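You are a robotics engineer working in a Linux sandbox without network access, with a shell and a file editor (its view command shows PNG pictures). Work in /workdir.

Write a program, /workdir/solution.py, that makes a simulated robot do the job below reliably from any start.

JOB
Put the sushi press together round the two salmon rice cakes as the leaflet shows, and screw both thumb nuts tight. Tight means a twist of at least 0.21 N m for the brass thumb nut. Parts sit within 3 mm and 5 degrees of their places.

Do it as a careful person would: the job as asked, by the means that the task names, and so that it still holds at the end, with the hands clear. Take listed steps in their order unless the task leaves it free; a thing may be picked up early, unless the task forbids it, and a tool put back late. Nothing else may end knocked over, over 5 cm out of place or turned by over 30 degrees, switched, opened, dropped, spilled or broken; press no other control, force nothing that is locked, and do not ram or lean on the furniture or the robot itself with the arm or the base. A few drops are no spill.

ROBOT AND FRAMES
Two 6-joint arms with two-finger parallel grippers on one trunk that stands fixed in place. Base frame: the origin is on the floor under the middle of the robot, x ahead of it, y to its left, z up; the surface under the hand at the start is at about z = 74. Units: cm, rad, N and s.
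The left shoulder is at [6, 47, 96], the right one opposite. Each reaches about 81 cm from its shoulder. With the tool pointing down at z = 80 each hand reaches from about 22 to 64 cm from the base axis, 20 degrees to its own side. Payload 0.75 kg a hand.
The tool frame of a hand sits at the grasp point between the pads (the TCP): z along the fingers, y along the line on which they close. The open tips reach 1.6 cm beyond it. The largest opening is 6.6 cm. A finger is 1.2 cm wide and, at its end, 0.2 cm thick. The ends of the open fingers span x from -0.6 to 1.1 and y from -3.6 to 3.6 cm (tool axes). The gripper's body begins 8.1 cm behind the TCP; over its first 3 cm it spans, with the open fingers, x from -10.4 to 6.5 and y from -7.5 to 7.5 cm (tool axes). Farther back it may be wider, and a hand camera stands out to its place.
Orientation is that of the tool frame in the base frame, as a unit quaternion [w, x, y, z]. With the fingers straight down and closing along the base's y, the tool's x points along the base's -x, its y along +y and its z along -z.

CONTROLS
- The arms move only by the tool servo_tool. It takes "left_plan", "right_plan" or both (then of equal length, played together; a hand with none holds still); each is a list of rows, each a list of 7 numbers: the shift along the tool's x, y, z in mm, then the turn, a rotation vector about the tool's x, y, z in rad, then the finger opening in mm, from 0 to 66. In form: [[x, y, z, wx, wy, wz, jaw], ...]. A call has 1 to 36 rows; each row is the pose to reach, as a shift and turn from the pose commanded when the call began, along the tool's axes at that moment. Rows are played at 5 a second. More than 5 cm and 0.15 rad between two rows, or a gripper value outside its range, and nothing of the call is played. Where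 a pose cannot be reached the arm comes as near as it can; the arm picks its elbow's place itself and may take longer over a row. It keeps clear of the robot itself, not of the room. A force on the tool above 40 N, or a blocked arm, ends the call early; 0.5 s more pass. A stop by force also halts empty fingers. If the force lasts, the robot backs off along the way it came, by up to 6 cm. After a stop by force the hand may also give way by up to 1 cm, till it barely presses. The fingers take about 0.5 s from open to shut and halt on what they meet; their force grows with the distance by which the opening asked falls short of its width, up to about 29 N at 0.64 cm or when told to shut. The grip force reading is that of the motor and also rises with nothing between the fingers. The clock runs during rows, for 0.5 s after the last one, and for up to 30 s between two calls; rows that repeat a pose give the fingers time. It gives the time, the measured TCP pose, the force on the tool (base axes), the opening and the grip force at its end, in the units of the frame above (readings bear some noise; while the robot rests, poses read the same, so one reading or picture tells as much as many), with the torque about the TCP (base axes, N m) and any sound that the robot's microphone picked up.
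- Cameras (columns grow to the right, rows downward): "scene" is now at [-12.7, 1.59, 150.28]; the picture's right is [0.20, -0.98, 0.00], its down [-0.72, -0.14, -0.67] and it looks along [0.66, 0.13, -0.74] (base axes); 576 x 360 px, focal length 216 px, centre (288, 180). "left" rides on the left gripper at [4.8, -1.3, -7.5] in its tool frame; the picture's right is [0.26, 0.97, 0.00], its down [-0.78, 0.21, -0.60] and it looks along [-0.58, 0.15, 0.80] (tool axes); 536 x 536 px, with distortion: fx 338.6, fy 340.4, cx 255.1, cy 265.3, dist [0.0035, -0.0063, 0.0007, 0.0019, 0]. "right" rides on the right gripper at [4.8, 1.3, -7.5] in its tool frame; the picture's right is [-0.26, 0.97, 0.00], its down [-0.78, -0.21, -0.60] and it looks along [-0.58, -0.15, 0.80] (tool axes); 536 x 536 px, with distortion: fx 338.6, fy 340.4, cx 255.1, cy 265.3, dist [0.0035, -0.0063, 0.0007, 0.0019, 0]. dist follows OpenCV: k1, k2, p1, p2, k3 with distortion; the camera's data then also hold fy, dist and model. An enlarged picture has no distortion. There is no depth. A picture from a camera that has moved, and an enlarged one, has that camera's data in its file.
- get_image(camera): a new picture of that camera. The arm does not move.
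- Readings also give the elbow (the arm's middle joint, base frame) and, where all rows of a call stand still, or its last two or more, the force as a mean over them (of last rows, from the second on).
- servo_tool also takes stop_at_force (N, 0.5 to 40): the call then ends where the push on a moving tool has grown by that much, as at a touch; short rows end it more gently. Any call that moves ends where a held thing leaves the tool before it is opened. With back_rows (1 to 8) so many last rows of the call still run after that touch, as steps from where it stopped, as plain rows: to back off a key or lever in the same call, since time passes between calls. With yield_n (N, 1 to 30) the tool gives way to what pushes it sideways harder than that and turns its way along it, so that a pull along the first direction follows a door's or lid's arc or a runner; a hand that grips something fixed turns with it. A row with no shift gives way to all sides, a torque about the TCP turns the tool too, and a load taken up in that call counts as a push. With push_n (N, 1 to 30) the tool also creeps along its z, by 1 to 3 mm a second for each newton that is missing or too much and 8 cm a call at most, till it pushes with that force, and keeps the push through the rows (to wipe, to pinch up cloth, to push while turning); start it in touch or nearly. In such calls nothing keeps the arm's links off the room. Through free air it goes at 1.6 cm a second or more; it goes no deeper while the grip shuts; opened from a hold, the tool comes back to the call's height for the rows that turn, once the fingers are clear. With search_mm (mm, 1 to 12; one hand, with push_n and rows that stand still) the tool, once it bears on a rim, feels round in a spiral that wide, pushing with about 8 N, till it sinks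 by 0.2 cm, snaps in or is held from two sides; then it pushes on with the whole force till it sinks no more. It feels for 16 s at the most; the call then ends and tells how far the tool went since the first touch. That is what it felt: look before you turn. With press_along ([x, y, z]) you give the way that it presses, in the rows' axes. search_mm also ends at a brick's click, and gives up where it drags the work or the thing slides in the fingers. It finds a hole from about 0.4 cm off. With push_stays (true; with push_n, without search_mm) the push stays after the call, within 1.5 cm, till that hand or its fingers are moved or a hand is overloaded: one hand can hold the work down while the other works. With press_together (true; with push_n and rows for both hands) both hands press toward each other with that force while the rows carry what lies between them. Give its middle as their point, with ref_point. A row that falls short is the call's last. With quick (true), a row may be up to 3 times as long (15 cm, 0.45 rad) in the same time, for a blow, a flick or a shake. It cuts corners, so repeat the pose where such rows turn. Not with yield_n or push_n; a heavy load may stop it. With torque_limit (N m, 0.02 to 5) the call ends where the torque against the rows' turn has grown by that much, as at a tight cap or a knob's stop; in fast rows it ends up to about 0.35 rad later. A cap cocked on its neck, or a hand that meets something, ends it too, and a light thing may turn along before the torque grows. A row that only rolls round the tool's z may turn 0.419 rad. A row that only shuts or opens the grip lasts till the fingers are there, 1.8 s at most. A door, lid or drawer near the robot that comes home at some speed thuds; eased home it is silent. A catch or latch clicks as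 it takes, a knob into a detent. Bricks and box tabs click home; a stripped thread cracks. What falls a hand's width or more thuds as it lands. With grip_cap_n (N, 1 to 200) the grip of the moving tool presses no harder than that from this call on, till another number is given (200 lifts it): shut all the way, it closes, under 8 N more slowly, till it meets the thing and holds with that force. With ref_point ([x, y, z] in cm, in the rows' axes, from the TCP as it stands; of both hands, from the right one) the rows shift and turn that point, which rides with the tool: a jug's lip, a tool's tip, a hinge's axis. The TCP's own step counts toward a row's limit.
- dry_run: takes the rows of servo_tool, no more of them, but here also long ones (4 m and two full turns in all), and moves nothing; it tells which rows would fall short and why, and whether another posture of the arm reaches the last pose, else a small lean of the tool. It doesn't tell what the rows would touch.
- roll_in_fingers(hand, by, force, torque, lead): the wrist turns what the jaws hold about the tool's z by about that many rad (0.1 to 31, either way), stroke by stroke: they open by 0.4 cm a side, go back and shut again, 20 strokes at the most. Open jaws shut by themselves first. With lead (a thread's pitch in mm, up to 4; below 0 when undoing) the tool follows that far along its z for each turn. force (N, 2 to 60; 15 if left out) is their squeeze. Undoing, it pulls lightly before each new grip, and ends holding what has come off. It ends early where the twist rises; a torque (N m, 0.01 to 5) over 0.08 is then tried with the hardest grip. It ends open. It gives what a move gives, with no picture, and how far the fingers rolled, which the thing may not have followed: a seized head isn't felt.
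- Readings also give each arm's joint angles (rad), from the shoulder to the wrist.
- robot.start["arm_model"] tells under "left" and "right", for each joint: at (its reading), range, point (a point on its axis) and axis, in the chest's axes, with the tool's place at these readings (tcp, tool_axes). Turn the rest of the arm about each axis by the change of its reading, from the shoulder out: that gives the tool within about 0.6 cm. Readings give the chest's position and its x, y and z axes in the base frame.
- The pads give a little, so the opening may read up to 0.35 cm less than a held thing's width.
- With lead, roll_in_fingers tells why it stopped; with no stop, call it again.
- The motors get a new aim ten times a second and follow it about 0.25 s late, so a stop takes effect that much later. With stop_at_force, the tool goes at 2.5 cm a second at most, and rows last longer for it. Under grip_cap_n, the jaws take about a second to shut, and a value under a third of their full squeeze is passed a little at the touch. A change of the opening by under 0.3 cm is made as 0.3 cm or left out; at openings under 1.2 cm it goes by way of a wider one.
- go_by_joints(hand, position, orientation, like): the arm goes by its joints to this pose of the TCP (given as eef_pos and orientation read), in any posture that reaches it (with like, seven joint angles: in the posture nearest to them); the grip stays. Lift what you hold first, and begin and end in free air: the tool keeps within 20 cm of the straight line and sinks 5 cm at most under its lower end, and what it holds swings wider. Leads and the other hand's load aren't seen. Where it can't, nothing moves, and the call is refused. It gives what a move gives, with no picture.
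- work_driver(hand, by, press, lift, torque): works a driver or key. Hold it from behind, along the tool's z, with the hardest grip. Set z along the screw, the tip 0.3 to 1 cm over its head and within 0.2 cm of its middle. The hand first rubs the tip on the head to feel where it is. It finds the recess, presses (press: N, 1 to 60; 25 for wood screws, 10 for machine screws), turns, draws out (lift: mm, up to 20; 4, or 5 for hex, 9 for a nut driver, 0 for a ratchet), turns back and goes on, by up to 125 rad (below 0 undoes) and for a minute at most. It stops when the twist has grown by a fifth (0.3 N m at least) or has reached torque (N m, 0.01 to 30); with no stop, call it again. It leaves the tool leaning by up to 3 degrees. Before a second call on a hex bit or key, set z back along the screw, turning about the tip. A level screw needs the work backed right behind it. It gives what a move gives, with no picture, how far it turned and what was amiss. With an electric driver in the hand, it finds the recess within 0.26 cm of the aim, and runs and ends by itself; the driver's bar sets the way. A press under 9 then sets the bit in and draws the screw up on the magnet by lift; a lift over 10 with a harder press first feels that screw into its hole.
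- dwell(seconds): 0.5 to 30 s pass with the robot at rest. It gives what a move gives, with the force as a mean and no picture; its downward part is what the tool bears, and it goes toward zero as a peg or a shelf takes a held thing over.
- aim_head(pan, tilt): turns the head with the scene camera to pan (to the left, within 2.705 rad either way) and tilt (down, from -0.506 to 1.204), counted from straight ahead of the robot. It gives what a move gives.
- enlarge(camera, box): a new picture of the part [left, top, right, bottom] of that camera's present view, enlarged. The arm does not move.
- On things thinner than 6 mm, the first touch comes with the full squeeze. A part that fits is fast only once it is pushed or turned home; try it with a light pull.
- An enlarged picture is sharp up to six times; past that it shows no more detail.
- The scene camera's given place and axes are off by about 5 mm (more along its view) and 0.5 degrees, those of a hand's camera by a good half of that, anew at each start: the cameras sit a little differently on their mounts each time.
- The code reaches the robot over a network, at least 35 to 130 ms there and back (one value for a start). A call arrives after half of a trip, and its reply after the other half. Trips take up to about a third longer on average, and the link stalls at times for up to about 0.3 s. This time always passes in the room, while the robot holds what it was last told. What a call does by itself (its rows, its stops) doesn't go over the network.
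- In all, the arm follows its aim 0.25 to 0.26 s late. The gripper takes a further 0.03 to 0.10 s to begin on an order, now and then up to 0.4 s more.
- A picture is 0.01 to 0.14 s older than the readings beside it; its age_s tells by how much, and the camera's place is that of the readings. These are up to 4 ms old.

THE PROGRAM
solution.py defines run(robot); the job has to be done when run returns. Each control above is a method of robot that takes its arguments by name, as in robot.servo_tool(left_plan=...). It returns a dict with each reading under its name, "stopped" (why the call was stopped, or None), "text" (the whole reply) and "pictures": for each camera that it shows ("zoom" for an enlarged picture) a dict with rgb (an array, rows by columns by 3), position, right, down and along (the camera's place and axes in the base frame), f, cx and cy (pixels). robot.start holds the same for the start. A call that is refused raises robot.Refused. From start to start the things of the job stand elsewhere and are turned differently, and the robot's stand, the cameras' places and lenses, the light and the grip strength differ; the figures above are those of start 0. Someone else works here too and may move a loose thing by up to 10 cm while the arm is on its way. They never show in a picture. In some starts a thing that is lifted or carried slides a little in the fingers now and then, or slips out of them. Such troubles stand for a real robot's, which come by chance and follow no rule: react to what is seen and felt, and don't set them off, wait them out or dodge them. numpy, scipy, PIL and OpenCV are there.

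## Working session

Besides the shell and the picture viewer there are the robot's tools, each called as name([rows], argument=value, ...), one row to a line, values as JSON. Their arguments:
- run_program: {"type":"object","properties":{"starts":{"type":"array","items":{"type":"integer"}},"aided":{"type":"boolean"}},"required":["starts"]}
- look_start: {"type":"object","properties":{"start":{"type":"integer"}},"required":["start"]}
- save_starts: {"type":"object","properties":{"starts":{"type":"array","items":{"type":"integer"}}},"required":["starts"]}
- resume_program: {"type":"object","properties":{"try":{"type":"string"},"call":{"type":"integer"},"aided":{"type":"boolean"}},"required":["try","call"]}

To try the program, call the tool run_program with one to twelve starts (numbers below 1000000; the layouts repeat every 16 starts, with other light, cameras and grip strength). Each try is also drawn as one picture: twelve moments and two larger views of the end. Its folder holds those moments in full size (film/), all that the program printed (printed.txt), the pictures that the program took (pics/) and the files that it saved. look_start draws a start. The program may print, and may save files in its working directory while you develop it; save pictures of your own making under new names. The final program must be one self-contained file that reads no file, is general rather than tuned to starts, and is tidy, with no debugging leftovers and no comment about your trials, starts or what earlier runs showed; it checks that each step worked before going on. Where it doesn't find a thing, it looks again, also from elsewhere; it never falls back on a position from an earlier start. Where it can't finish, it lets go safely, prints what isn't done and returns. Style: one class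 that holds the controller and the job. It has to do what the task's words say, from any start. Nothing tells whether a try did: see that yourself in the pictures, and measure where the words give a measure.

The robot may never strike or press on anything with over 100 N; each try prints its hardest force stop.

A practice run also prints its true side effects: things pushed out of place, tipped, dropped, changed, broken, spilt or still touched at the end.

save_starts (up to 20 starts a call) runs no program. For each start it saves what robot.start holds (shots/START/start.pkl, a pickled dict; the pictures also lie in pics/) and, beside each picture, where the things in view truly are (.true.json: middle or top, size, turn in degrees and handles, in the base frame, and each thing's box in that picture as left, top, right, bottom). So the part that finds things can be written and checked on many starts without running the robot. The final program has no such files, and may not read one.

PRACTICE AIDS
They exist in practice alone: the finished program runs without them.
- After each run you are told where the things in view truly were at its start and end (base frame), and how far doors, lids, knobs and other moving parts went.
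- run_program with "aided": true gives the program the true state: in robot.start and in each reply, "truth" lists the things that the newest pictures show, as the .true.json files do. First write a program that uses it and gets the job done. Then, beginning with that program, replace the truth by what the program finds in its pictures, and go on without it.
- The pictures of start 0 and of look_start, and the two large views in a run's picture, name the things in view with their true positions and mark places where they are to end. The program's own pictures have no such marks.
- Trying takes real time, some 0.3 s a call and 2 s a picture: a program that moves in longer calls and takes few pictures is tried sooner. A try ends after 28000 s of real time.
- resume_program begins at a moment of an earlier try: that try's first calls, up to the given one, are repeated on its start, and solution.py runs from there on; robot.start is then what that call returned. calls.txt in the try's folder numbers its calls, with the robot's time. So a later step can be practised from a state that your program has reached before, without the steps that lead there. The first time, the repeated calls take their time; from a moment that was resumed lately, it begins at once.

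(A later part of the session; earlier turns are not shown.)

run_program(starts=[4], aided=true)

```text
start 4: the program ran to its end; ended at 6 s after 13 calls; force stops 0; side effects: none; picture: runs/003_start4/film.png
truly, at the start (base frame, cm): sushi press base middle [56.0, 5.7, 80.3], turned -74.0 degrees; long slotted board middle [43.8, 34.4, 76.4], turned -78.0 degrees; salmon rice cake middle [46.5, -18.9, 76.4], turned -82.0 degrees; pressing block middle [55.9, -14.7, 75.8], turned -104.0 degrees; long slotted board middle [50.6, 31.2, 76.4], turned -86.0 degrees; salmon rice cake middle [47.1, -26.9, 76.4], turned -89.0 degrees; pressing block middle [57.9, -27.0, 75.8], turned -115.0 degrees; short slotted board middle [61.7, 38.1, 76.1], turned -15.0 degrees; short slotted board middle [65.1, 31.9, 76.1], turned 19.0 degrees; short slotted board middle [61.3, 24.6, 76.1], turned 14.0 degrees; clamp bar middle [40.2, 8.6, 74.8], turned -81.0 degrees; brass thumb nut middle [64.4, -13.8, 74.8], turned 68.0 degrees; brass thumb nut middle [64.6, -22.3, 74.8], turned 76.0 degrees; blue oblong platter middle [46.8, -22.9, 74.4], turned -86.0 degrees; leaflet middle [78.5, -4.5, 87.3], turned -90.0 degrees
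truly, at the end (base frame, cm): sushi press base middle [56.0, 5.7, 80.3], turned -74.0 degrees; long slotted board middle [43.8, 34.4, 76.4], turned -78.0 degrees; salmon rice cake middle [46.5, -18.9, 76.4], turned -82.0 degrees; pressing block middle [55.9, -14.7, 75.8], turned -104.0 degrees; long slotted board middle [50.6, 31.2, 76.4], turned -86.0 degrees; salmon rice cake middle [47.1, -26.9, 76.4], turned -89.0 degrees; pressing block middle [57.9, -27.0, 75.8], turned -115.0 degrees; short slotted board middle [61.7, 38.1, 76.1], turned -15.0 degrees; short slotted board middle [65.1, 31.9, 76.1], turned 19.0 degrees; short slotted board middle [61.3, 24.6, 76.1], turned 14.0 degrees; clamp bar middle [40.2, 8.6, 74.8], turned -81.0 degrees; brass thumb nut middle [64.4, -13.8, 74.8], turned 68.0 degrees; brass thumb nut middle [64.6, -22.3, 74.8], turned 76.0 degrees; blue oblong platter middle [46.8, -22.9, 74.4], turned -86.0 degrees
rray([-12.16,  -0.  , 150.94]), 'right': array([-6.e-04, -1.e+00,  0.e+00]), 'down': array([-6.830e-01,  4.000e-04, -7.304e-01]), 'along': array([ 7.304e-01, -5.000e-04, -6.830e-01]), 'f': 2121.2, 'cx': 374.4, 'cy': 590.4, 'age_s': 0.099, 'rgb': (360, 576, 3)}
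7.20 times; it has an f, cx and cy of its own {'position': array([-12.16,  -0.  , 150.94]), 'right': array([-6.e-04, -1.e+00,  0.e+00]), 'down': array([-6.830e-01,  4.000e-04, -7.304e-01]), 'along': array([ 7.304e-01, -5.000e-04, -6.830e-01]), 'f': 2121.2, 'cx': 36.0, 'cy': 590.4, 'age_s': 0.089, 'rgb': (360, 576, 3)}
7.20 times; it has an f, cx and cy of its own {'position': array([-12.16,  -0.  , 150.94]), 'right': array([-6.e-04, -1.e+00,  0.e+00]), 'down': array([-6.830e-01,  4.000e-04, -7.304e-01]), 'along': array([ 7.304e-01, -5.000e-04, -6.830e-01]), 'f': 2121.2, 'cx': 367.2, 'cy': 374.4, 'age_s': 0.089, 'rgb': (360, 576, 3)}
7.20 times; it has an f, cx and cy of its own {'position': array([-12.16,  -0.  , 150.94]), 'right': array([-6.e-04, -1.e+00,  0.e+00]), 'down': array([-6.830e-01,  4.000e-04, -7.304e-01]), 'along': array([ 7.304e-01, -5.000e-04, -6.830e-01]), 'f': 2121.2, 'cx': 43.2, 'cy': 374.4, 'age_s': 0.103, 'rgb': (360, 576, 3)}
6.00 times; it has an f, cx and cy of its own {'position': array([-12.16,  -0.  , 150.94]), 'right': array([-6.e-04, -1.e+00,  0.e+00]), 'down': array([-6.830e-01,  4.000e-04, -7.304e-01]), 'along': array([ 7.304e-01, -5.000e-04, -6.830e-01]), 'f': 1767.7, 'cx': 342.0, 'cy': 54.0, 'age_s': 0.103, 'rgb': (360, 576, 3)}
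4.00 times; it has an f, cx and cy of its own {'position': array([-12.16,  -0.  , 150.94]), 'right': array([-6.e-04, -1.e+00,  0.e+00]), 'down': array([-6.830e-01,  4.000e-04, -7.304e-01]), 'along': array([ 7.304e-01, -5.000e-04, -6.830e-01]), 'f': 1178.4, 'cx': 664.0, 'cy': 52.0, 'age_s': 0.104, 'rgb': (360, 576, 3)}
4.50 times; it has an f, cx and cy of its own {'position': array([-12.16,  -0.  , 150.94]), 'right': array([-6.e-04, -1.e+00,  0.e+00]), 'down': array([-6.830e-01,  4.000e-04, -7.304e-01]), 'along': array([ 7.304e-01, -5.000e-04, -6.830e-01]), 'f': 1325.8, 'cx': 9.0, 'cy': 36.0, 'age_s': 0.094, 'rgb': (360, 576, 3)}
2.06 times; it has an f, cx and cy of its own {'position': array([-12.16,  -0.  , 150.94]), 'right': array([-6.e-04, -1.e+00,  0.e+00]), 'down': array([-6.830e-01,  4.000e-04, -7.304e-01]), 'along': array([ 7.304e-01, -5.000e-04, -6.830e-01]), 'f': 606.1, 'cx': 320.9, 'cy': 114.2, 'age_s': 0.118, 'rgb': (360, 576, 3)}
```

```bash
cd /workdir/runs/003_start4; ls -R .; head -c 7000 printed.txt; cat calls.txt; python3 -c "
from PIL import Image
import glob
fs=sorted(glob.glob('pics/*zoom*.png'))
W=Image.new('RGB',(576*3,360*3))
for i,f in enumerate(fs[:9]):
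    W.paste(Image.open(f),((i%3)*576,(i//3)*360))
W.save('/tmp/m.png')
"
```

```text
.:
calls.txt
film
film.png
pics
printed.txt
solution.py

./film:
00_0s.png
01_0s.png
02_5s.png
03_5s.png
04_5s.png
05_5s.png
06_5s.png
07_5s.png
08_5s.png
09_5s.png
10_6s.png
11_6s.png

./pics:
000_left.json
000_left.png
000_right.json
000_right.png
000_scene.json
000_scene.png
005_scene.json
005_scene.png
006_zoom.json
006_zoom.png
007_zoom.json
007_zoom.png
008_zoom.json
008_zoom.png
009_zoom.json
009_zoom.png
010_zoom.json
010_zoom.png
011_zoom.json
011_zoom.png
012_zoom.json
012_zoom.png
013_zoom.json
013_zoom.png
014_zoom.json
014_zoom.png
/workdir/runs/003_start4 ['.link', 'solution.py', 'printed.txt', 'pics'] True ['Refused', 'start']
[{"name": "sushi press base", "centre": [56.0, 5.7, 80.3], "size": [27.0, 12.0, 12.6], "yaw": -74.0, "tilt": 0, "foot_top_z": [74.0, 86.6]}, {"name": "long slotted board", "centre": [43.8, 34.4, 76.4], "size": [17.6, 1.2, 4.8], "yaw": -78.0, "tilt": 0, "foot_top_z": [74.0, 78.8]}, {"name": "salmon rice cake", "centre": [46.5, -18.9, 76.4], "size": [4.7, 4.7, 3.2], "yaw": -82.0, "tilt": 0, "foot_top_z": [74.8, 78.0]}, {"name": "pressing block", "centre": [55.9, -14.7, 75.8], "size": [5.0, 5.0, 3.6], "yaw": -104.0, "tilt": 0, "foot_top_z": [74.0, 77.6]}, {"name": "long slotted board", "centre": [50.6, 31.2, 76.4], "size": [17.6, 1.2, 4.8], "yaw": -86.0, "tilt": 0, "foot_top_z": [74.0, 78.8]}, {"name": "salmon rice cake", "centre": [47.1, -26.9, 76.4], "size": [4.7, 4.7, 3.2], "yaw": -89.0, "tilt": 0, "foot_top_z": [74.8, 78.0]}, {"name": "pressing block", "centre": [57.9, -27.0, 75.8], "size": [5.0, 5.0, 3.6], "yaw": -115.0, "tilt": 0, "foot_top_z": [74.0, 77.6]}, {"name": "short slotted board", "centre": [61.7, 38.1, 76.1], "size": [10.8, 1.2, 4.2],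 "yaw": -15.0, "tilt": 0, "foot_top_z": [74.0, 78.2]}, {"name": "short slotted board", "centre": [65.1, 31.9, 76.1], "size": [10.8, 1.2, 4.2], "yaw": 19.0, "tilt": 0, "foot_top_z": [74.0, 78.2]}, {"name": "short slotted board", "centre": [61.3, 24.6, 76.1], "size": [10.8, 1.2, 4.2], "yaw": 14.0, "tilt": 0, "foot_top_z": [74.0, 78.2]}, {"name": "clamp bar", "centre": [40.2, 8.6, 74.8], "size": [26.0, 3.0, 1.6], "yaw": -81.0, "tilt": 0, "foot_top_z": [74.0, 75.6]}, {"name": "brass thumb nut", "centre": [64.4, -13.8, 74.8], "size": [3.0, 3.0, 1.7], "yaw": 68.0, "tilt": 0, "foot_top_z": [74.0, 75.7]}, {"name": "brass thumb nut", "centre": [64.6, -22.3, 74.8], "size": [3.0, 3.0, 1.7], "yaw": 76.0, "tilt": 0, "foot_top_z": [74.0, 75.7]}, {"name": "blue oblong platter", "centre": [46.8, -22.9, 74.4], "size": [16.5, 7.8, 0.8], "yaw": -86.0, "tilt": 0, "foot_top_z": [74.0, 74.8]}, {"name": "leaflet", "centre": [78.5, -4.5, 87.3], "size": [42.0, 19.3, 26.5], "yaw": -90.0, "tilt": 0, "foot_top_z": [74.0, 100.5]}]
time: 2.1
left_eef_pos: [29.98, 49.98, 99.61]
left_orientation: [-0.009, -0.002, 1.0, 0.0]
left_ft_force: [3.8, 0.0, 0.9]
left_ft_torque: [0.01, 0.1, -0.01]
left_width: 6.61
left_finger_force: 0.1
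left_joint angles: [-0.122, -0.351, 0.0, 2.145, -0.002, 1.367, -0.119]
left_elbow: [1.3, 46.39, 126.19]
right_eef_pos: [38.04, -17.02, 98.92]
right_orientation: [-0.004, -0.002, 1.0, -0.005]
right_ft_force: [0.4, -0.2, -0.2]
right_ft_torque: [0.06, -0.07, 0.01]
right_width: 6.61
right_finger_force: 0.1
right_joint angles: [0.752, 0.297, 0.0, 1.412, 0.0, 1.449, 0.749]
right_elbow: [16.5, -37.09, 123.0]
chest position: [-0.0, -0.0, 96.01]
chest axes: [[1.0, 0.0001, 0.0], [-0.0001, 1.0, 0.0], [0.0, 0.0, 1.0]]
head pan, tilt: [0.29, 0.935]
time: 3.9
left_eef_pos: [29.95, 49.98, 99.57]
left_orientation: [-0.009, -0.002, 1.0, 0.0]
left_ft_force: [3.4, -0.6, 1.2]
left_ft_torque: [0.01, 0.1, 0.01]
left_width: 6.61
left_finger_force: 0.2
left_joint angles: [-0.122, -0.353, 0.0, 2.147, -0.002, 1.365, -0.12]
left_elbow: [1.3, 46.39, 126.19]
right_eef_pos: [30.0, -49.95, 99.62]
right_orientation: [-0.011, 0.0, 1.0, 0.002]
right_ft_force: [3.0, -0.2, 0.6]
right_ft_torque: [0.0, 0.1, -0.03]
right_width: 6.61
right_finger_force: 0.0
right_joint angles: [-0.122, -0.347, 0.0, 2.142, 0.002, 1.368, -0.124]
right_elbow: [1.4, -46.4, 126.19]
chest position: [-0.0, -0.0, 96.01]
chest axes: [[1.0, -0.0001, 0.0], [0.0001, 1.0, 0.0], [0.0, 0.0, 1.0]]
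head pan, tilt: [0.29, 0.935] dict_keys(['stopped', 'text', 'time', 'left_eef_pos', 'left_orientation', 'left_ft_force', 'left_ft_torque', 'left_width', 'left_finger_force', 'left_joint angles', 'left_elbow', 'right_eef_pos', 'right_orientation', 'right_ft_force', 'right_ft_torque', 'right_width', 'right_finger_force', 'right_joint angles', 'right_elbow', 'chest position', 'chest axes', 'head pan, tilt', 'truth', 'pictures'])
time: 5.2
left_eef_pos: [29.93, 49.98, 99.56]
left_orientation: [-0.009, -0.002, 1.0, 0.0]
left_ft_force: [1.6, 0.3, 0.3]
left_ft_torque: [-0.01, 0.09, -0.02]
left_width: 6.61
left_finger_force: 0.0
left_joint angles: [-0.122, -0.353, 0.0, 2.147, -0.002, 1.365, -0.12]
left_elbow: [1.3, 46.39, 126.19]
right_eef_pos: [29.98, -49.94, 99.61]
right_orientation: [-0.011, 0.0, 1.0, 0.002]
right_ft_force: [2.7, -0.4, 0.4]
right_ft_torque: [0.04, 0.12, -0.02]
right_width: 6.61
right_finger_force: 0.1
right_joint angles: [-0.122, -0.349, 0.0, 2.143, 0.002, 1.368, -0.124]
right_elbow: [1.4, -46.4, 126.19]
chest position: [-0.0, -0.0, 96.01]
chest axes: [[1.0, 0.0, 0.0], [0.0, 1.0, 0.0], [0.0, 0.0, 1.0]]
head pan, tilt: [0.0, 0.752] dict_keys(['stopped', 'text', 'time', 'left_eef_pos', 'left_orientation', 'left_ft_force', 'left_ft_torque', 'left_width', 'left_finger_force', 'left_joint angles', 'left_elbow', 'right_eef_pos', 'right_orientation', 'right_ft_force', 'right_ft_torque', 'right_width', 'right_finger_force', 'right_joint angles', 'right_elbow', 'chest position', 'chest axes', 'head pan, tilt', 'truth', 'pictures']) dict_keys([])
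4.00 times; it has an f, cx and cy of its own {'position': array([-12.16,  -0.  , 150.94]), 'right': array([-6.e-04, -1.e+00,  0.e+00]), 'down': array([-6.830e-01,  4.000e-04, -7.304e-01]), 'along': array([ 7.304e-01, -5.000e-04, -6.830e-01]), 'f': 1178.4, 'cx': 240.0, 'cy': 352.0, 'age_s': 0.108, 'rgb': (360, 576, 3)}
7.20 times; it has an f, cx and cy of its own {'position': array([-12.16,  -0.  , 150.94]), 'right': array([-6.e-04, -1.e+00,  0.e+00]), 'down': array([-6.830e-01,  4.000e-04, -7.304e-01]), 'along': array([ 7.304e-01, -5.000e-04, -6.830e-01]), 'f': 2121.2, 'cx': 374.4, 'cy': 590.4, 'age_s': 0.099, 'rgb': (360, 576, 3)}
7.20 times; it has an f, cx and cy of its own {'position': array([-12.16,  -0.  , 150.94]), 'right': array([-6.e-04, -1.e+00,  0.e+00]), 'down': array([-6.830e-01,  4.000e-04, -7.304e-01]), 'along': array([ 7.304e-01, -5.000e-04, -6.830e-01]), 'f': 2121.2, 'cx': 36.0, 'cy': 590.4, 'age_s': 0.089, 'rgb': (360, 576, 3)}
7.20 times; it has an f, cx and cy of its own {'position': array([-12.16,  -0.  , 150.94]), 'right': array([-6.e-04, -1.e+00,  0.e+00]), 'down': array([-6.830e-01,  4.000e-04, -7.304e-01]), 'along': array([ 7.304e-01, -5.000e-04, -6.830e-01]), 'f': 2121.2, 'cx': 367.2, 'cy': 374.4, 'age_s': 0.089, 'rgb': (360, 576, 3)}
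7.20 times; it has an f, cx and cy of its own {'position': array([-12.16,  -0.  , 150.94]), 'right': array([-6.e-04, -1.e+00,  0.e+00]), 'down': array([-6.830e-01,  4.000e-04, -7.304e-01]), 'along': array([ 7.304e-01, -5.000e-04, -6.830e-01]), 'f': 2121.2, 'cx': 43.2, 'cy': 374.4, 'age_s': 0.103, 'rgb': (360, 576, 3)}
6.00 times; it has an f, cx and cy of its own {'position': array([-12.16,  -0.  , 150.94]), 'right': array([-6.e-04, -1.e+00,  0.e+00]), 'down': array([-6.830e-01,  4.000e-04, -7.304e-01]), 'along':1 2.1 s go_by_joints
2 3.9 s go_by_joints
3 5.2 s aim_head
4 5.2 s get_image
5 5.3 s enlarge
6 5.4 s enlarge
7 5.5 s enlarge
8 5.6 s enlarge
9 5.7 s enlarge
10 5.8 s enlarge
11 5.9 s enlarge
12 6.0 s enlarge
13 6.1 s enlarge
```

View /tmp/m.png

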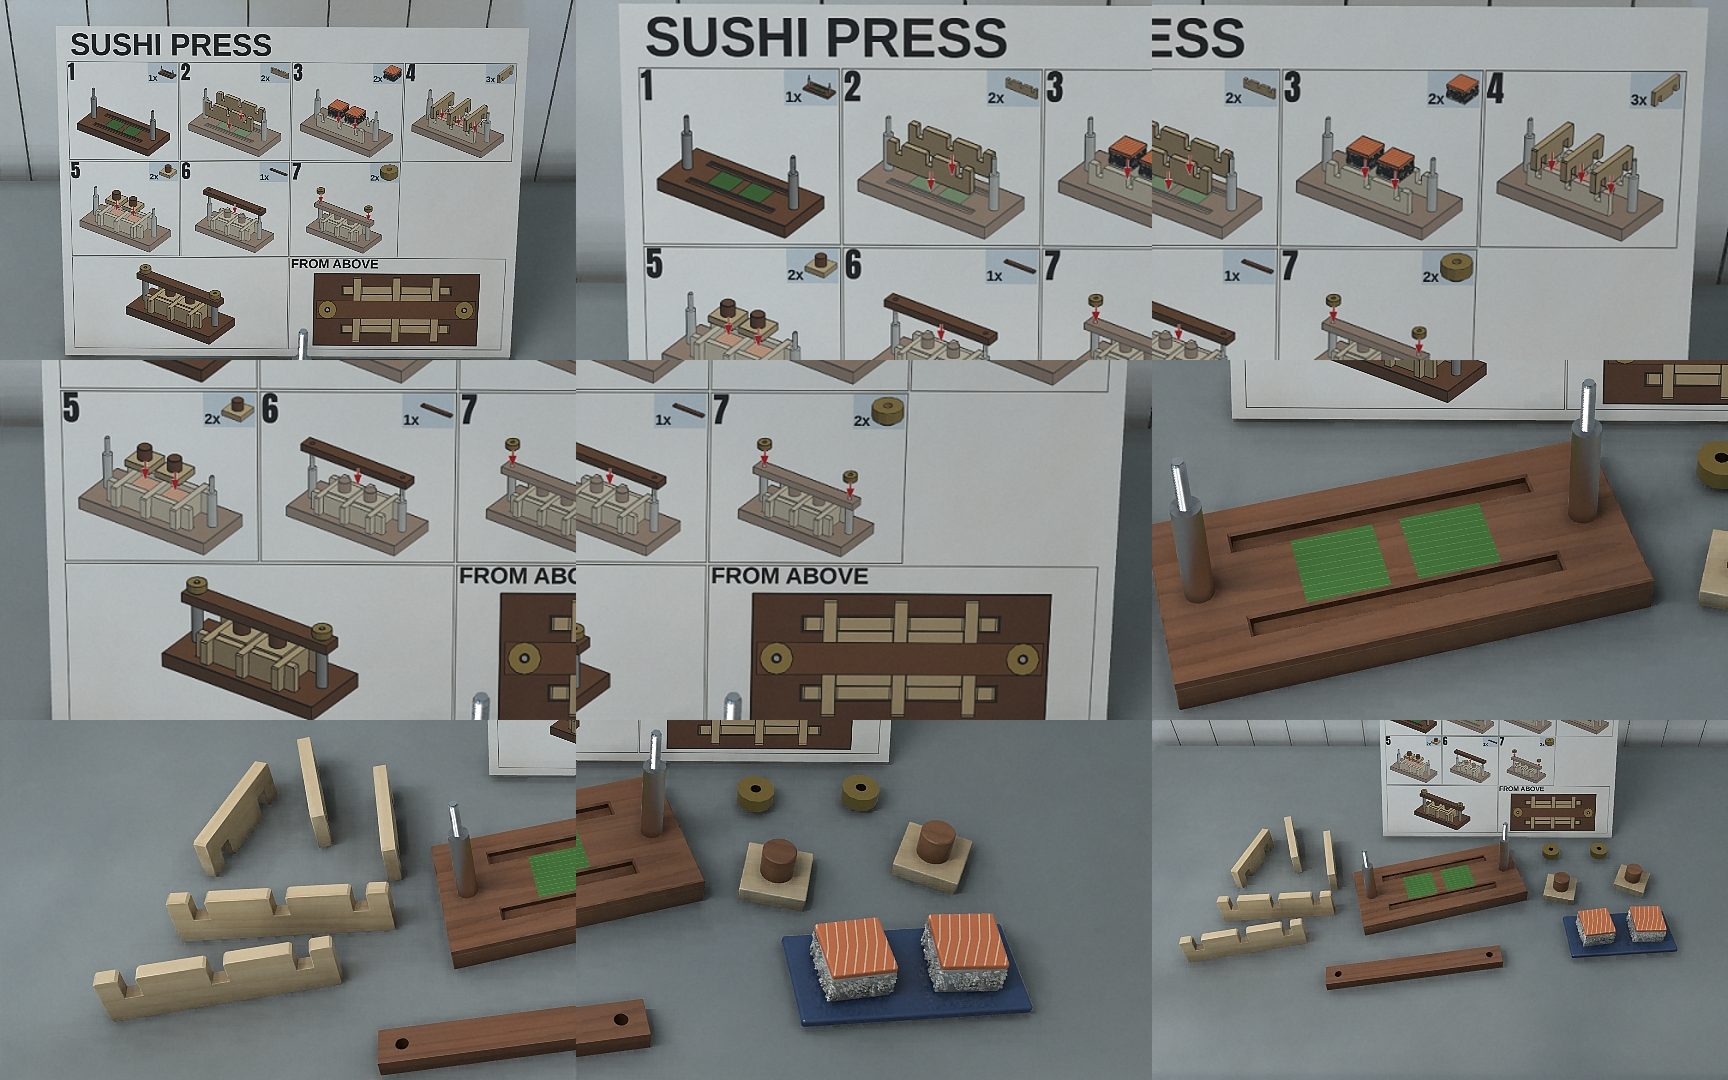

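View /workdir/runs/003_start4/film.png

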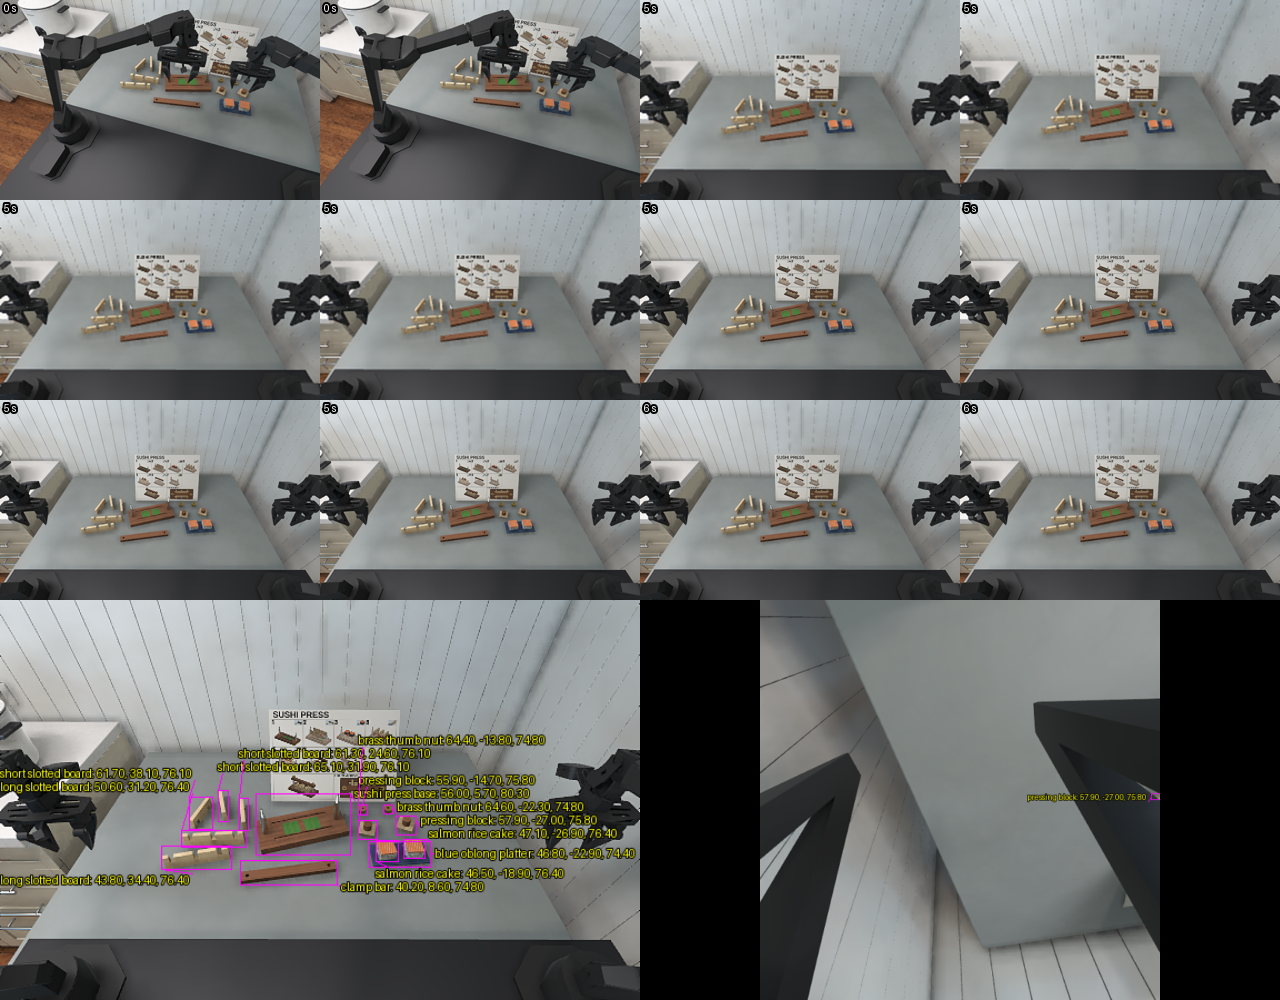

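```bash
mkdir -p /workdir/dev; cd /workdir; cat > dev/lib0.py <<'EOF'
import numpy as np, json, pickle, time
from scipy.spatial.transform import Rotation as Rot
def q2R(q): return Rot.from_quat([q[1],q[2],q[3],q[0]]).as_matrix()
def R2q(R):
    x,y,z,w=Rot.from_matrix(R).as_quat(); return [float(w),float(x),float(y),float(z)]
def Rz(a): return Rot.from_euler('z',a).as_matrix()
def down(yaw,tilt=0.):
    # camera on the side opposite to heading yaw; tilt>0 points fingers along heading
    return Rz(yaw)@Rot.from_euler('y',-tilt).as_matrix()@np.diag([-1.,1,-1])
SH={'left':np.array([6,47.]),'right':np.array([6,-47.])}
def heading(h,p):
    d=np.array(p[:2])-SH[h]; return np.arctan2(d[1],d[0])
class B:
    def __init__(s,robot):
        s.r=robot; s.last=robot.start; s.jaw={'left':66,'right':66}; s.log=[]
        s.cmd={h:s.pose(h) for h in SH}
    def pose(s,h): return np.array(s.last[h+'_eef_pos']),q2R(s.last[h+'_orientation'])
    def call(s,name,**k):
        r=getattr(s.r,name)(**k)
        if 'left_eef_pos' in r: s.last=r
        s.log.append((name,k,r))
        return r
    def save(s): pickle.dump(s.log,open('log.pkl','wb'))
    def st(s,h,tag=''):
        l=s.last; p,R=s.pose(h); c,C=s.cmd[h]
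        print(tag,h,'t',l['time'],'p',p,'dp',np.round(p-c,2),'dR',np.round(np.degrees(Rot.from_matrix(R@C.T).as_rotvec()),2),'F',l[h+'_ft_force'],'T',l[h+'_ft_torque'],'w',l[h+'_width'],l[h+'_finger_force'],l['stopped'],list(l['pictures']))
    def goj(s,h,p,R):
        s.call('go_by_joints',hand=h,position=[float(a) for a in p],orientation=R2q(R)); s.cmd[h]=(np.array(p,float),R); s.st(h,'goj')
    def rows(s,h,p,R,n,jaw=None):
        c,C=s.cmd[h]
        if jaw is not None: s.jaw[h]=jaw
        d=C.T@(np.array(p)-c)*10; w=Rot.from_matrix(C.T@R).as_rotvec()
        return [[*map(float,d*k/n),*map(float,w*k/n),s.jaw[h]] for k in range(1,n+1)]
    def nrows(s,h,p,R,step):
        c,C=s.cmd[h]
        return int(max(1,np.ceil(np.linalg.norm(np.array(p)-c)/step),np.ceil(Rot.from_matrix(C.T@R).magnitude()/0.12)))
    def mv(s,h,p,R=None,jaw=None,step=2.5,hold=0,**k):
        if R is None: R=s.cmd[h][1]
        rows=s.rows(h,p,R,s.nrows(h,p,R,step),jaw); rows+= [rows[-1]]*hold
        r=s.call('servo_tool',**{h+'_plan':rows},**k); s.cmd[h]=(np.array(p,float),R); s.st(h,'mv'); return r
    def mv2(s,pl,pr,Rl=None,Rr=None,step=1.0,**k):
        Rl=s.cmd['left'][1] if Rl is None else Rl; Rr=s.cmd['right'][1] if Rr is None else Rr
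        n=max(s.nrows('left',pl,Rl,step),s.nrows('right',pr,Rr,step))
        r=s.call('servo_tool',left_plan=s.rows('left',pl,Rl,n),right_plan=s.rows('right',pr,Rr,n),**k)
        s.cmd={'left':(np.array(pl,float),Rl),'right':(np.array(pr,float),Rr)}; s.st('left','mv2'); s.st('right','mv2'); return r
    def img(s,c): return s.call('get_image',camera=c)
    def zoom(s,c,box): return s.call('enlarge',camera=c,box=[int(b) for b in box])
def things(t,name): return [a for a in t if a['name']==name]
EOF
cat > solution.py <<'EOF'
import sys; sys.path.insert(0,'/workdir/dev')
from lib0 import *
def run(robot):
    b=B(robot); T=robot.start['truth']
    try:
        b.goj('right',[30,-45,100],down(0))
        b.goj('left',[30,45,100],down(0))
        b.call('aim_head',pan=0.0,tilt=0.85)
        b.img('scene')
        base=things(T,'sushi press base')[0]; c=np.array(base['centre']); a=np.radians(base['yaw']); u=np.array([np.cos(a),np.sin(a),0])
        for p in ([57,5,80],[57,16,86],[45,0,80],[40,0,80],[36,-5,80]):
            pass
        # close-ups
        for h,p,yaw,tilt in [('left',[44,12,92],-0.6,0.0),('left',[48,10,90],-0.7,0.1),('left',[40,5,88],0.2,0.0),('left',[38,33,86],0.1,0.0),('left',[55,36,86],-0.9,0.0),('left',[35,12,84],0.0,0.0)]:
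            t=time.time(); b.goj(h,p,down(yaw,tilt)); r=b.img(h); print(time.time()-t)
        b.goj('left',[30,45,100],down(0))
        for h,p,yaw,tilt in [('right',[42,-22,86],0.,0.0),('right',[52,-18,86],0.3,0.0),('right',[57,-21,84],0.3,0.1),('right',[46,-6,90],0.9,0.1)]:
            b.goj(h,p,down(yaw,tilt)); r=b.img(h)
        b.mv('right',b.cmd['right'][0],jaw=30); b.img('right')
        b.mv('right',b.cmd['right'][0],jaw=0); b.img('right')
        b.mv('right',b.cmd['right'][0],jaw=66)
        b.goj('right',[30,-45,100],down(0))
        # drag test
        P=c-11*u; P[2]=82.5
        yaw=heading('left',P); R=down(yaw,0.6)
        b.goj('left',P-R[:,2]*8+[0,0,3],R); b.img('left')
        r=b.mv('left',P-R[:,2]*6); print(r['text']); b.img('left')
        b.mv('left',P+[0,0,0.5],step=1.5); b.img('left'); b.img('scene')
        b.mv('left',b.cmd['left'][0],jaw=0); b.img('left')
        b.mv('left',b.cmd['left'][0]+[-4,0,0],step=0.7); b.img('scene')
        b.mv('left',b.cmd['left'][0]+[-4,0,0],step=0.7); b.img('scene')
        b.mv('left',b.cmd['left'][0],jaw=66)
        b.mv('left',b.cmd['left'][0]-R[:,2]*10)
        b.goj('left',[30,45,100],down(0)); b.img('scene')
    finally: b.save()
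EOF
```

```text
(no output)
```

run_program(starts=[4], aided=true)

```text
start 4: the program ran to its end; ended at 43 s after 48 calls; force stops 0; side effects: none; picture: runs/004_start4/film.png
truly, at the start (base frame, cm): sushi press base middle [56.0, 5.7, 80.3], turned -74.0 degrees; long slotted board middle [43.8, 34.4, 76.4], turned -78.0 degrees; salmon rice cake middle [46.5, -18.9, 76.4], turned -82.0 degrees; pressing block middle [55.9, -14.7, 75.8], turned -104.0 degrees; long slotted board middle [50.6, 31.2, 76.4], turned -86.0 degrees; salmon rice cake middle [47.1, -26.9, 76.4], turned -89.0 degrees; pressing block middle [57.9, -27.0, 75.8], turned -115.0 degrees; short slotted board middle [61.7, 38.1, 76.1], turned -15.0 degrees; short slotted board middle [65.1, 31.9, 76.1], turned 19.0 degrees; short slotted board middle [61.3, 24.6, 76.1], turned 14.0 degrees; clamp bar middle [40.2, 8.6, 74.8], turned -81.0 degrees; brass thumb nut middle [64.4, -13.8, 74.8], turned 68.0 degrees; brass thumb nut middle [64.6, -22.3, 74.8], turned 76.0 degrees; blue oblong platter middle [46.8, -22.9, 74.4], turned -86.0 degrees; leaflet middle [78.5, -4.5, 87.3], turned -90.0 degrees
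truly, at the end (base frame, cm): sushi press base middle [49.1, 6.2, 80.3], turned -73.0 degrees; long slotted board middle [43.8, 34.4, 76.4], turned -78.0 degrees; salmon rice cake middle [46.5, -18.9, 76.4], turned -82.0 degrees; pressing block middle [55.9, -14.7, 75.8], turned -104.0 degrees; long slotted board middle [50.6, 31.2, 76.4], turned -86.0 degrees; salmon rice cake middle [47.1, -26.9, 76.4], turned -89.0 degrees; pressing block middle [57.9, -27.0, 75.8], turned -115.0 degrees; short slotted board middle [61.7, 38.1, 76.1], turned -15.0 degrees; short slotted board middle [65.1, 31.9, 76.1], turned 19.0 degrees; short slotted board middle [61.3, 24.6, 76.1], turned 14.0 degrees; clamp bar middle [39.6, 8.5, 74.8], turned -78.0 degrees; brass thumb nut middle [64.4, -13.8, 74.8], turned 68.0 degrees; brass thumb nut middle [64.6, -22.3, 74.8], turned 76.0 degrees; blue oblong platter middle [46.8, -22.9, 74.4], turned -86.0 degrees
mv right t 25.0 p [45.66 -6.36 87.54] dp [-0.34 -0.36 -2.46] dR [-2.    1.84 -0.12] F [1.9, 1.4, -1.7] T [-0.02, 0.04, 0.0] w 0.0 25.7 None []
mv right t 26.3 p [45.7  -6.36 87.58] dp [-0.3  -0.36 -2.42] dR [-1.84  1.79 -0.22] F [6.0, 5.8, -0.9] T [-0.09, 0.13, -0.02] w 6.57 0.0 None []
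goj right t 28.5 p [ 30.04 -44.88  99.65] dp [ 0.04  0.12 -0.35] dR [-0.11  1.03  0.34] F [3.2, 0.6, 0.7] T [0.03, 0.05, 0.03] w 6.57 0.0 None []
goj left t 30.3 p [48.73 19.11 91.27] dp [-0.46  0.36 -0.83] dR [ 0.88  1.52 -0.01] F [-3.5, 0.7, 1.3] T [0.09, 0.11, 0.01] w 6.61 0.0 None []
mv left t 31.4 p [49.78 18.43 86.72] dp [-0.35  0.3  -0.73] dR [0.68 1.09 0.21] F [-1.5, 1.6, 1.6] T [-0.01, 0.09, -0.01] w 6.61 0.0 None []
time: 31.4
left_eef_pos: [49.78, 18.43, 86.72]
left_orientation: [0.273, 0.272, 0.919, -0.081]
left_ft_force: [-1.5, 1.6, 1.6]
left_ft_torque: [-0.01, 0.09, -0.01]
left_width: 6.61
left_finger_force: 0.0
left_joint angles: [0.578, 0.403, 0.0, 1.805, 0.0, 0.358, 0.0]
left_elbow: [20.41, 37.59, 121.3]
right_eef_pos: [29.97, -44.91, 99.64]
right_orientation: [-0.009, -0.003, 1.0, -0.001]
right_ft_force: [3.5, -0.6, 1.1]
right_ft_torque: [0.03, 0.01, 0.0]
right_width: 6.57
right_finger_force: 0.0
right_joint angles: [0.087, -0.356, 0.0, 2.149, 0.0, 1.367, 0.08]
right_elbow: [1.19, -47.41, 126.22]
left joints allow a turn about the tool's z of: [2.967, -2.967]
chest position: [-0.0, -0.0, 96.01]
chest axes: [[1.0, 0.0, 0.0], [0.0, 1.0, 0.0], [0.0, 0.0, 1.0]]
head pan, tilt: [0.0, 0.848]
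mv left t 32.9 p [52.43 16.62 82.06] dp [-0.54  0.35 -0.94] dR [0.89 1.29 0.15] F [-3.6, 2.2, 1.8] T [0.05, 0.09, 0.01] w 6.61 0.1 None []
mv left t 34.1 p [52.61 16.53 82.19] dp [-0.36  0.26 -0.81] dR [ 0.91  0.49 -0.27] F [-4.3, 3.3, 2.7] T [0.25, -0.13, 0.13] w 1.67 32.6 None []
mv left t 36.0 p [49.57 17.01 82.17] dp [ 0.6   0.74 -0.83] dR [ 1.08  0.18 -0.32] F [6.8, -1.4, 1.0] T [0.36, -0.07, 0.06] w 1.67 33.0 None []
mv left t 37.9 p [45.52 17.1  82.19] dp [ 0.55  0.83 -0.81] dR [ 1.19  0.41 -0.07] F [6.9, -2.8, 0.4] T [0.51, -0.08, 0.14] w 1.67 33.0 None []
mv left t 39.2 p [44.61 16.4  81.96] dp [-0.36  0.13 -1.04] dR [0.84 1.   0.  ] F [2.8, -3.2, -0.7] T [0.11, 0.07, -0.03] w 6.61 0.0 None []
mv left t 40.8 p [40.12 19.6  90.16] dp [-0.12  0.23 -1.09] dR [0.62 0.88 0.23] F [3.1, -3.1, -1.7] T [-0.05, -0.09, -0.01] w 6.61 0.0 None []
goj left t 42.7 p [30.1 45.  99.6] dp [ 0.1  0.  -0.4] dR [0.11 0.69 0.  ] F [3.8, 0.5, 0.1] T [0.04, -0.11, 0.02] w 6.61 0.1 None []
```

```bash
cd /workdir/runs/004_start4; head -18 printed.txt | cut -c1-200; ls pics | grep png | tr '\n' ' '; cat > /workdir/dev/mont.py <<'EOF'
import sys,glob
from PIL import Image, ImageDraw
def mont(fs,out='/tmp/m.png',cols=3,scale=1.0):
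    ims=[Image.open(f).convert('RGB') if isinstance(f,str) else Image.fromarray(f) for f in fs]
    if scale!=1: ims=[i.resize((int(i.width*scale),int(i.height*scale)),Image.LANCZOS) for i in ims]
    w=max(i.width for i in ims); h=max(i.height for i in ims)
    W=Image.new('RGB',(w*min(cols,len(ims)),h*((len(ims)+cols-1)//cols)))
    for k,i in enumerate(ims):
        if isinstance(fs[k],str): ImageDraw.Draw(i).text((3,3),fs[k].split('/')[-1],fill=(255,255,0))
        W.paste(i,((k%cols)*w,(k//cols)*h))
    W.save(out)
if __name__=='__main__':
    mont(sys.argv[3:],cols=int(sys.argv[1]),scale=float(sys.argv[2]))
EOF
python3 /workdir/dev/mont.py 3 1 $(ls pics/*left.png pics/*right.png | grep -v 000_ | sort | head -9)
```

```text
goj right t 1.6 p [ 29.98 -44.9   99.59] dp [-0.02  0.1  -0.41] dR [-0.11  1.15 -0.23] F [3.5, 0.3, 1.0] T [0.04, 0.1, 0.0] w 6.61 0.1 None []
goj left t 3.6 p [30.   44.97 99.65] dp [ 0.   -0.03 -0.35] dR [ 0.23  1.15 -0.23] F [3.9, -0.4, 1.4] T [0.08, 0.1, 0.0] w 6.61 0.1 None []
goj left t 6.9 p [43.63 12.14 91.24] dp [-0.37  0.14 -0.76] dR [ 0.6   0.77 -0.06] F [-4.8, 3.3, -0.5] T [-0.12, -0.05, -0.01] w 6.61 0.1 None []
0.8812830448150635
goj left t 8.0 p [47.55 10.33 89.18] dp [-0.45  0.33 -0.82] dR [0.95 1.24 0.08] F [-4.8, 4.6, -0.2] T [0.02, 0.12, 0.01] w 6.61 0.0 None []
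0.6263716220855713
goj left t 9.6 p [39.98  5.   87.61] dp [-0.02  0.   -0.39] dR [ 0.23  0.02 -0.21] F [-0.4, 0.6, 1.5] T [-0.09, -0.05, -0.02] w 6.61 0.0 None []
0.7883923053741455
goj left t 11.7 p [37.68 33.04 85.14] dp [-0.32  0.04 -0.86] dR [0.72 1.64 0.23] F [3.6, -2.8, -1.2] T [-0.05, 0.16, 0.08] w 6.61 0.0 None []
0.955275297164917
goj left t 13.4 p [54.52 36.11 85.34] dp [-0.48  0.11 -0.66] dR [0.19 0.93 0.13] F [-5.3, 1.9, 0.3] T [0.02, -0.12, 0.0] w 6.61 0.1 None []
0.8556594848632812
goj left t 15.4 p [34.73 12.42 82.52] dp [-0.27  0.42 -1.48] dR [1.49 1.37 0.  ] F [3.3, -4.5, -2.5] T [0.05, 0.02, 0.0] w 6.61 0.0 None []
0.8841805458068848
goj left t 17.3 p [30.15 44.87 99.65] dp [ 0.15 -0.13 -0.35] dR [-0.11  0.8   0.23] F [3.4, 0.2, 0.4] T [-0.03, -0.09, 0.03] w 6.61 0.0 None []
goj right t 19.0 p [ 41.49 -22.4   85.48] dp [-0.51 -0.4  -0.52] dR [-0.8   1.03  0.  ] F [-2.9, -2.2, 0.7] T [-0.08, 0.09, 0.01] w 6.61 0.1 None []
goj right t 20.6 p [ 51.56 -18.12  85.21] dp [-0.44 -0.12 -0.79] dR [-0.33  0.65 -0.17] F [-5.8, -4.2, 0.1] T [0.11, -0.09, -0.02] w 6.61 0.1 None []
goj right t 21.6 p [ 56.6  -21.56  83.13] dp [-0.4  -0.56 -0.87] dR [-0.59  1.47 -0.74] F [-5.1, -3.5, 0.0] T [0.0, 0.14, -0.04] w 6.61 0.0 None []
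000_left.png 000_right.png 000_scene.png 004_scene.png 006_left.png 008_left.png 010_left.png 013_left.png 015_left.png 017_left.png 021_right.png 023_right.png 025_right.png 028_right.png 030_right.png 032_right.png 037_left.png 039_left.png 041_left.png 042_scene.png 044_left.png 046_scene.png 048_scene.png 052_scene.png 
```

View /tmp/m.png

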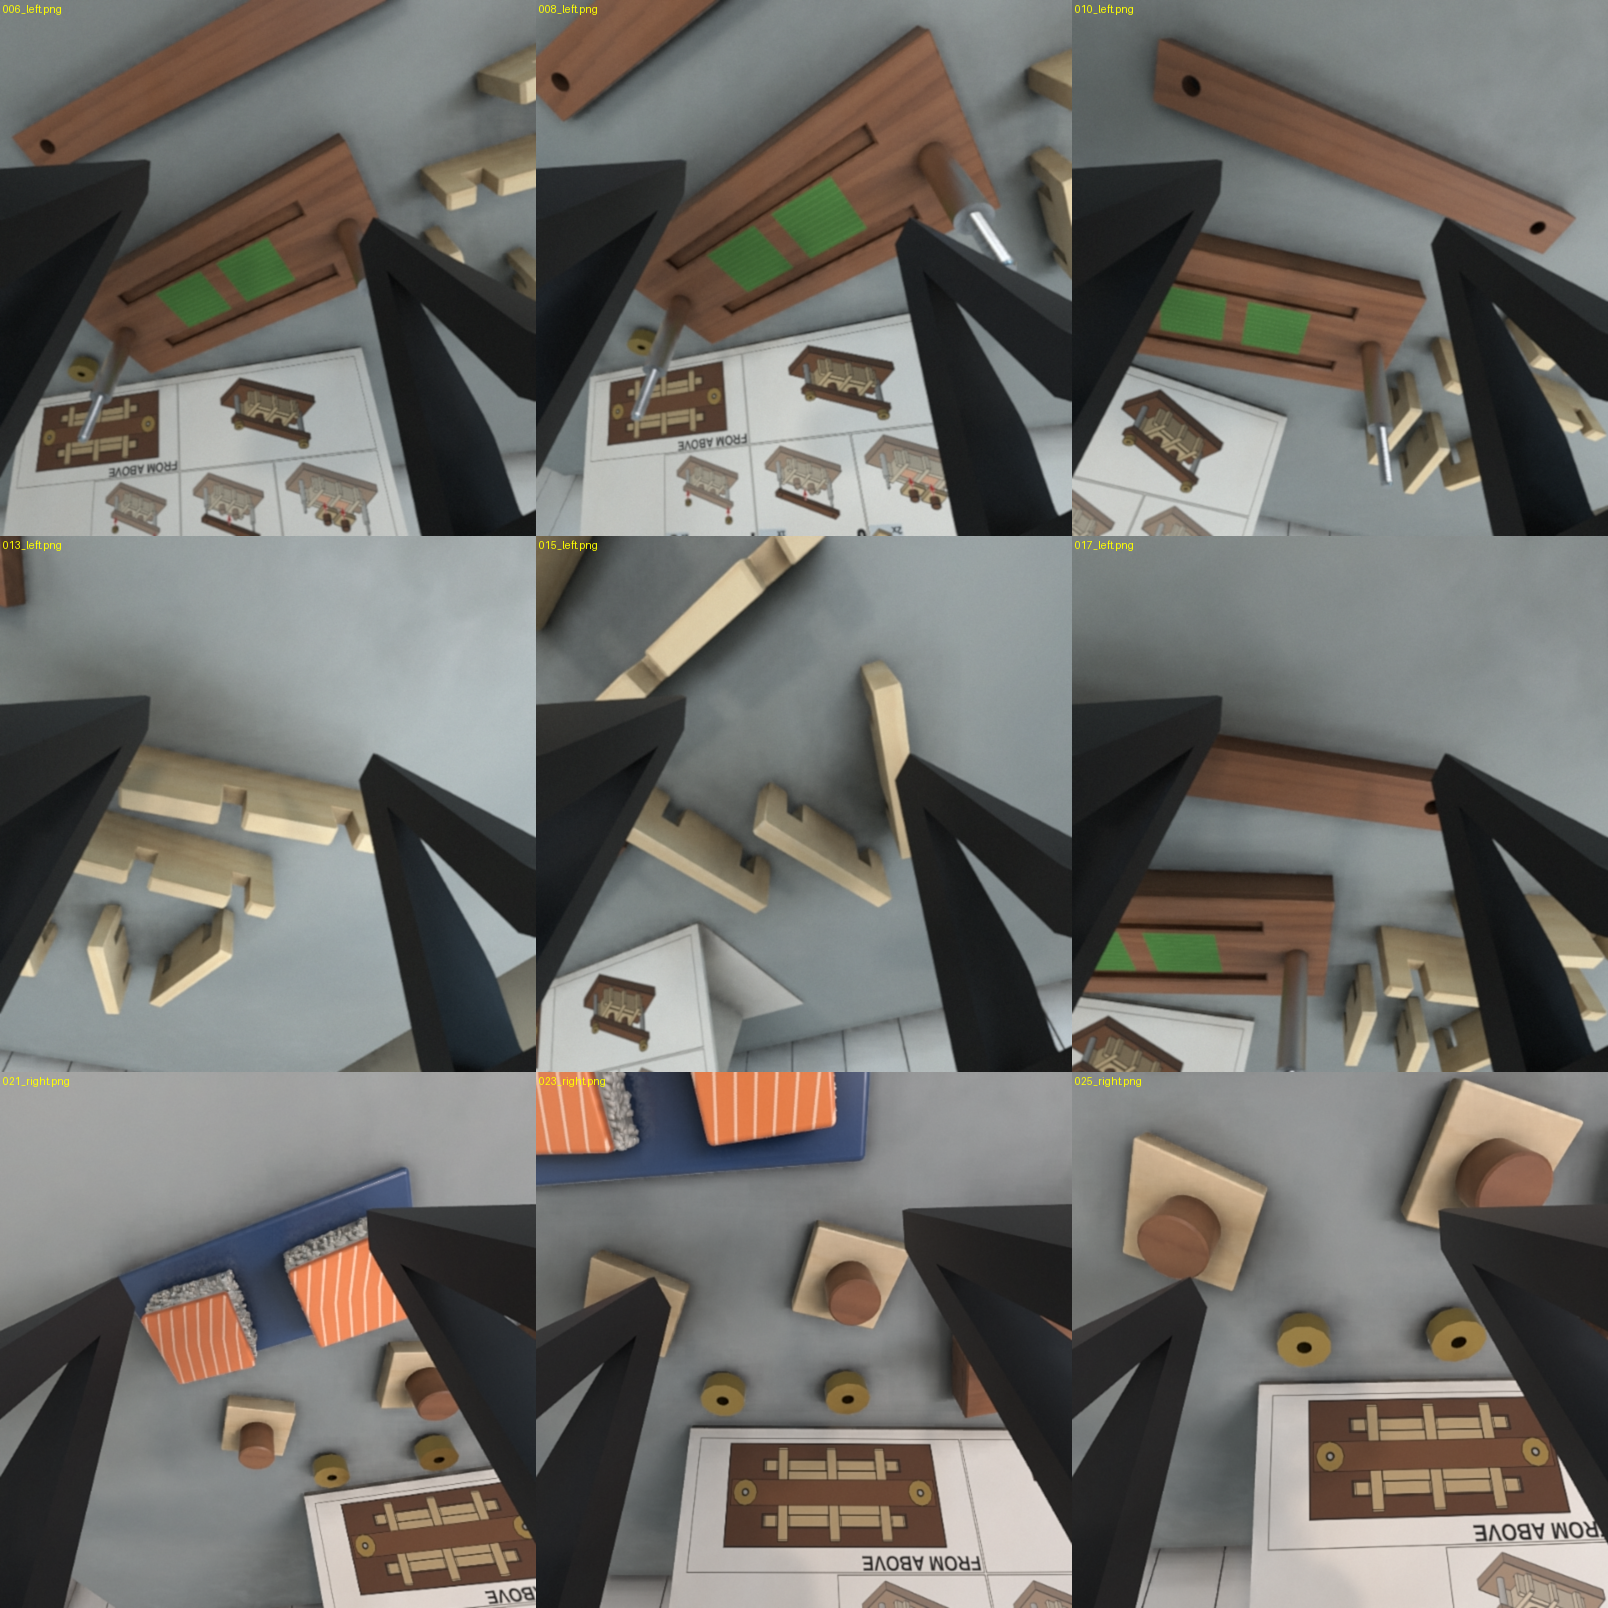

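```bash
cd /workdir/runs/004_start4; python3 /workdir/dev/mont.py 3 0.8 pics/028_right.png pics/030_right.png pics/032_right.png pics/039_left.png pics/041_left.png pics/044_left.png; python3 /workdir/dev/mont.py 2 1 pics/042_scene.png pics/048_scene.png; cp /tmp/m.png /tmp/m2.png;  python3 /workdir/dev/mont.py 3 0.8 pics/028_right.png pics/030_right.png pics/032_right.png pics/039_left.png pics/041_left.png pics/044_left.png; cat pics/044_left.json; ls pics/*true* | head -3
```

```text
{"position": [45.04, 19.86, 85.79], "right": [0.3559, 0.9249, -0.1342], "down": [0.3745, -0.0096, 0.9271], "along": [0.8563, -0.3802, -0.3498], "f": 338.6, "cx": 255.1, "cy": 265.3, "fy": 340.4, "dist": [0.0035, -0.0063, 0.0007, 0.0019, 0], "model": "radial", "age_s": 0.107}ls: cannot access 'pics/*true*': No such file or directory
```

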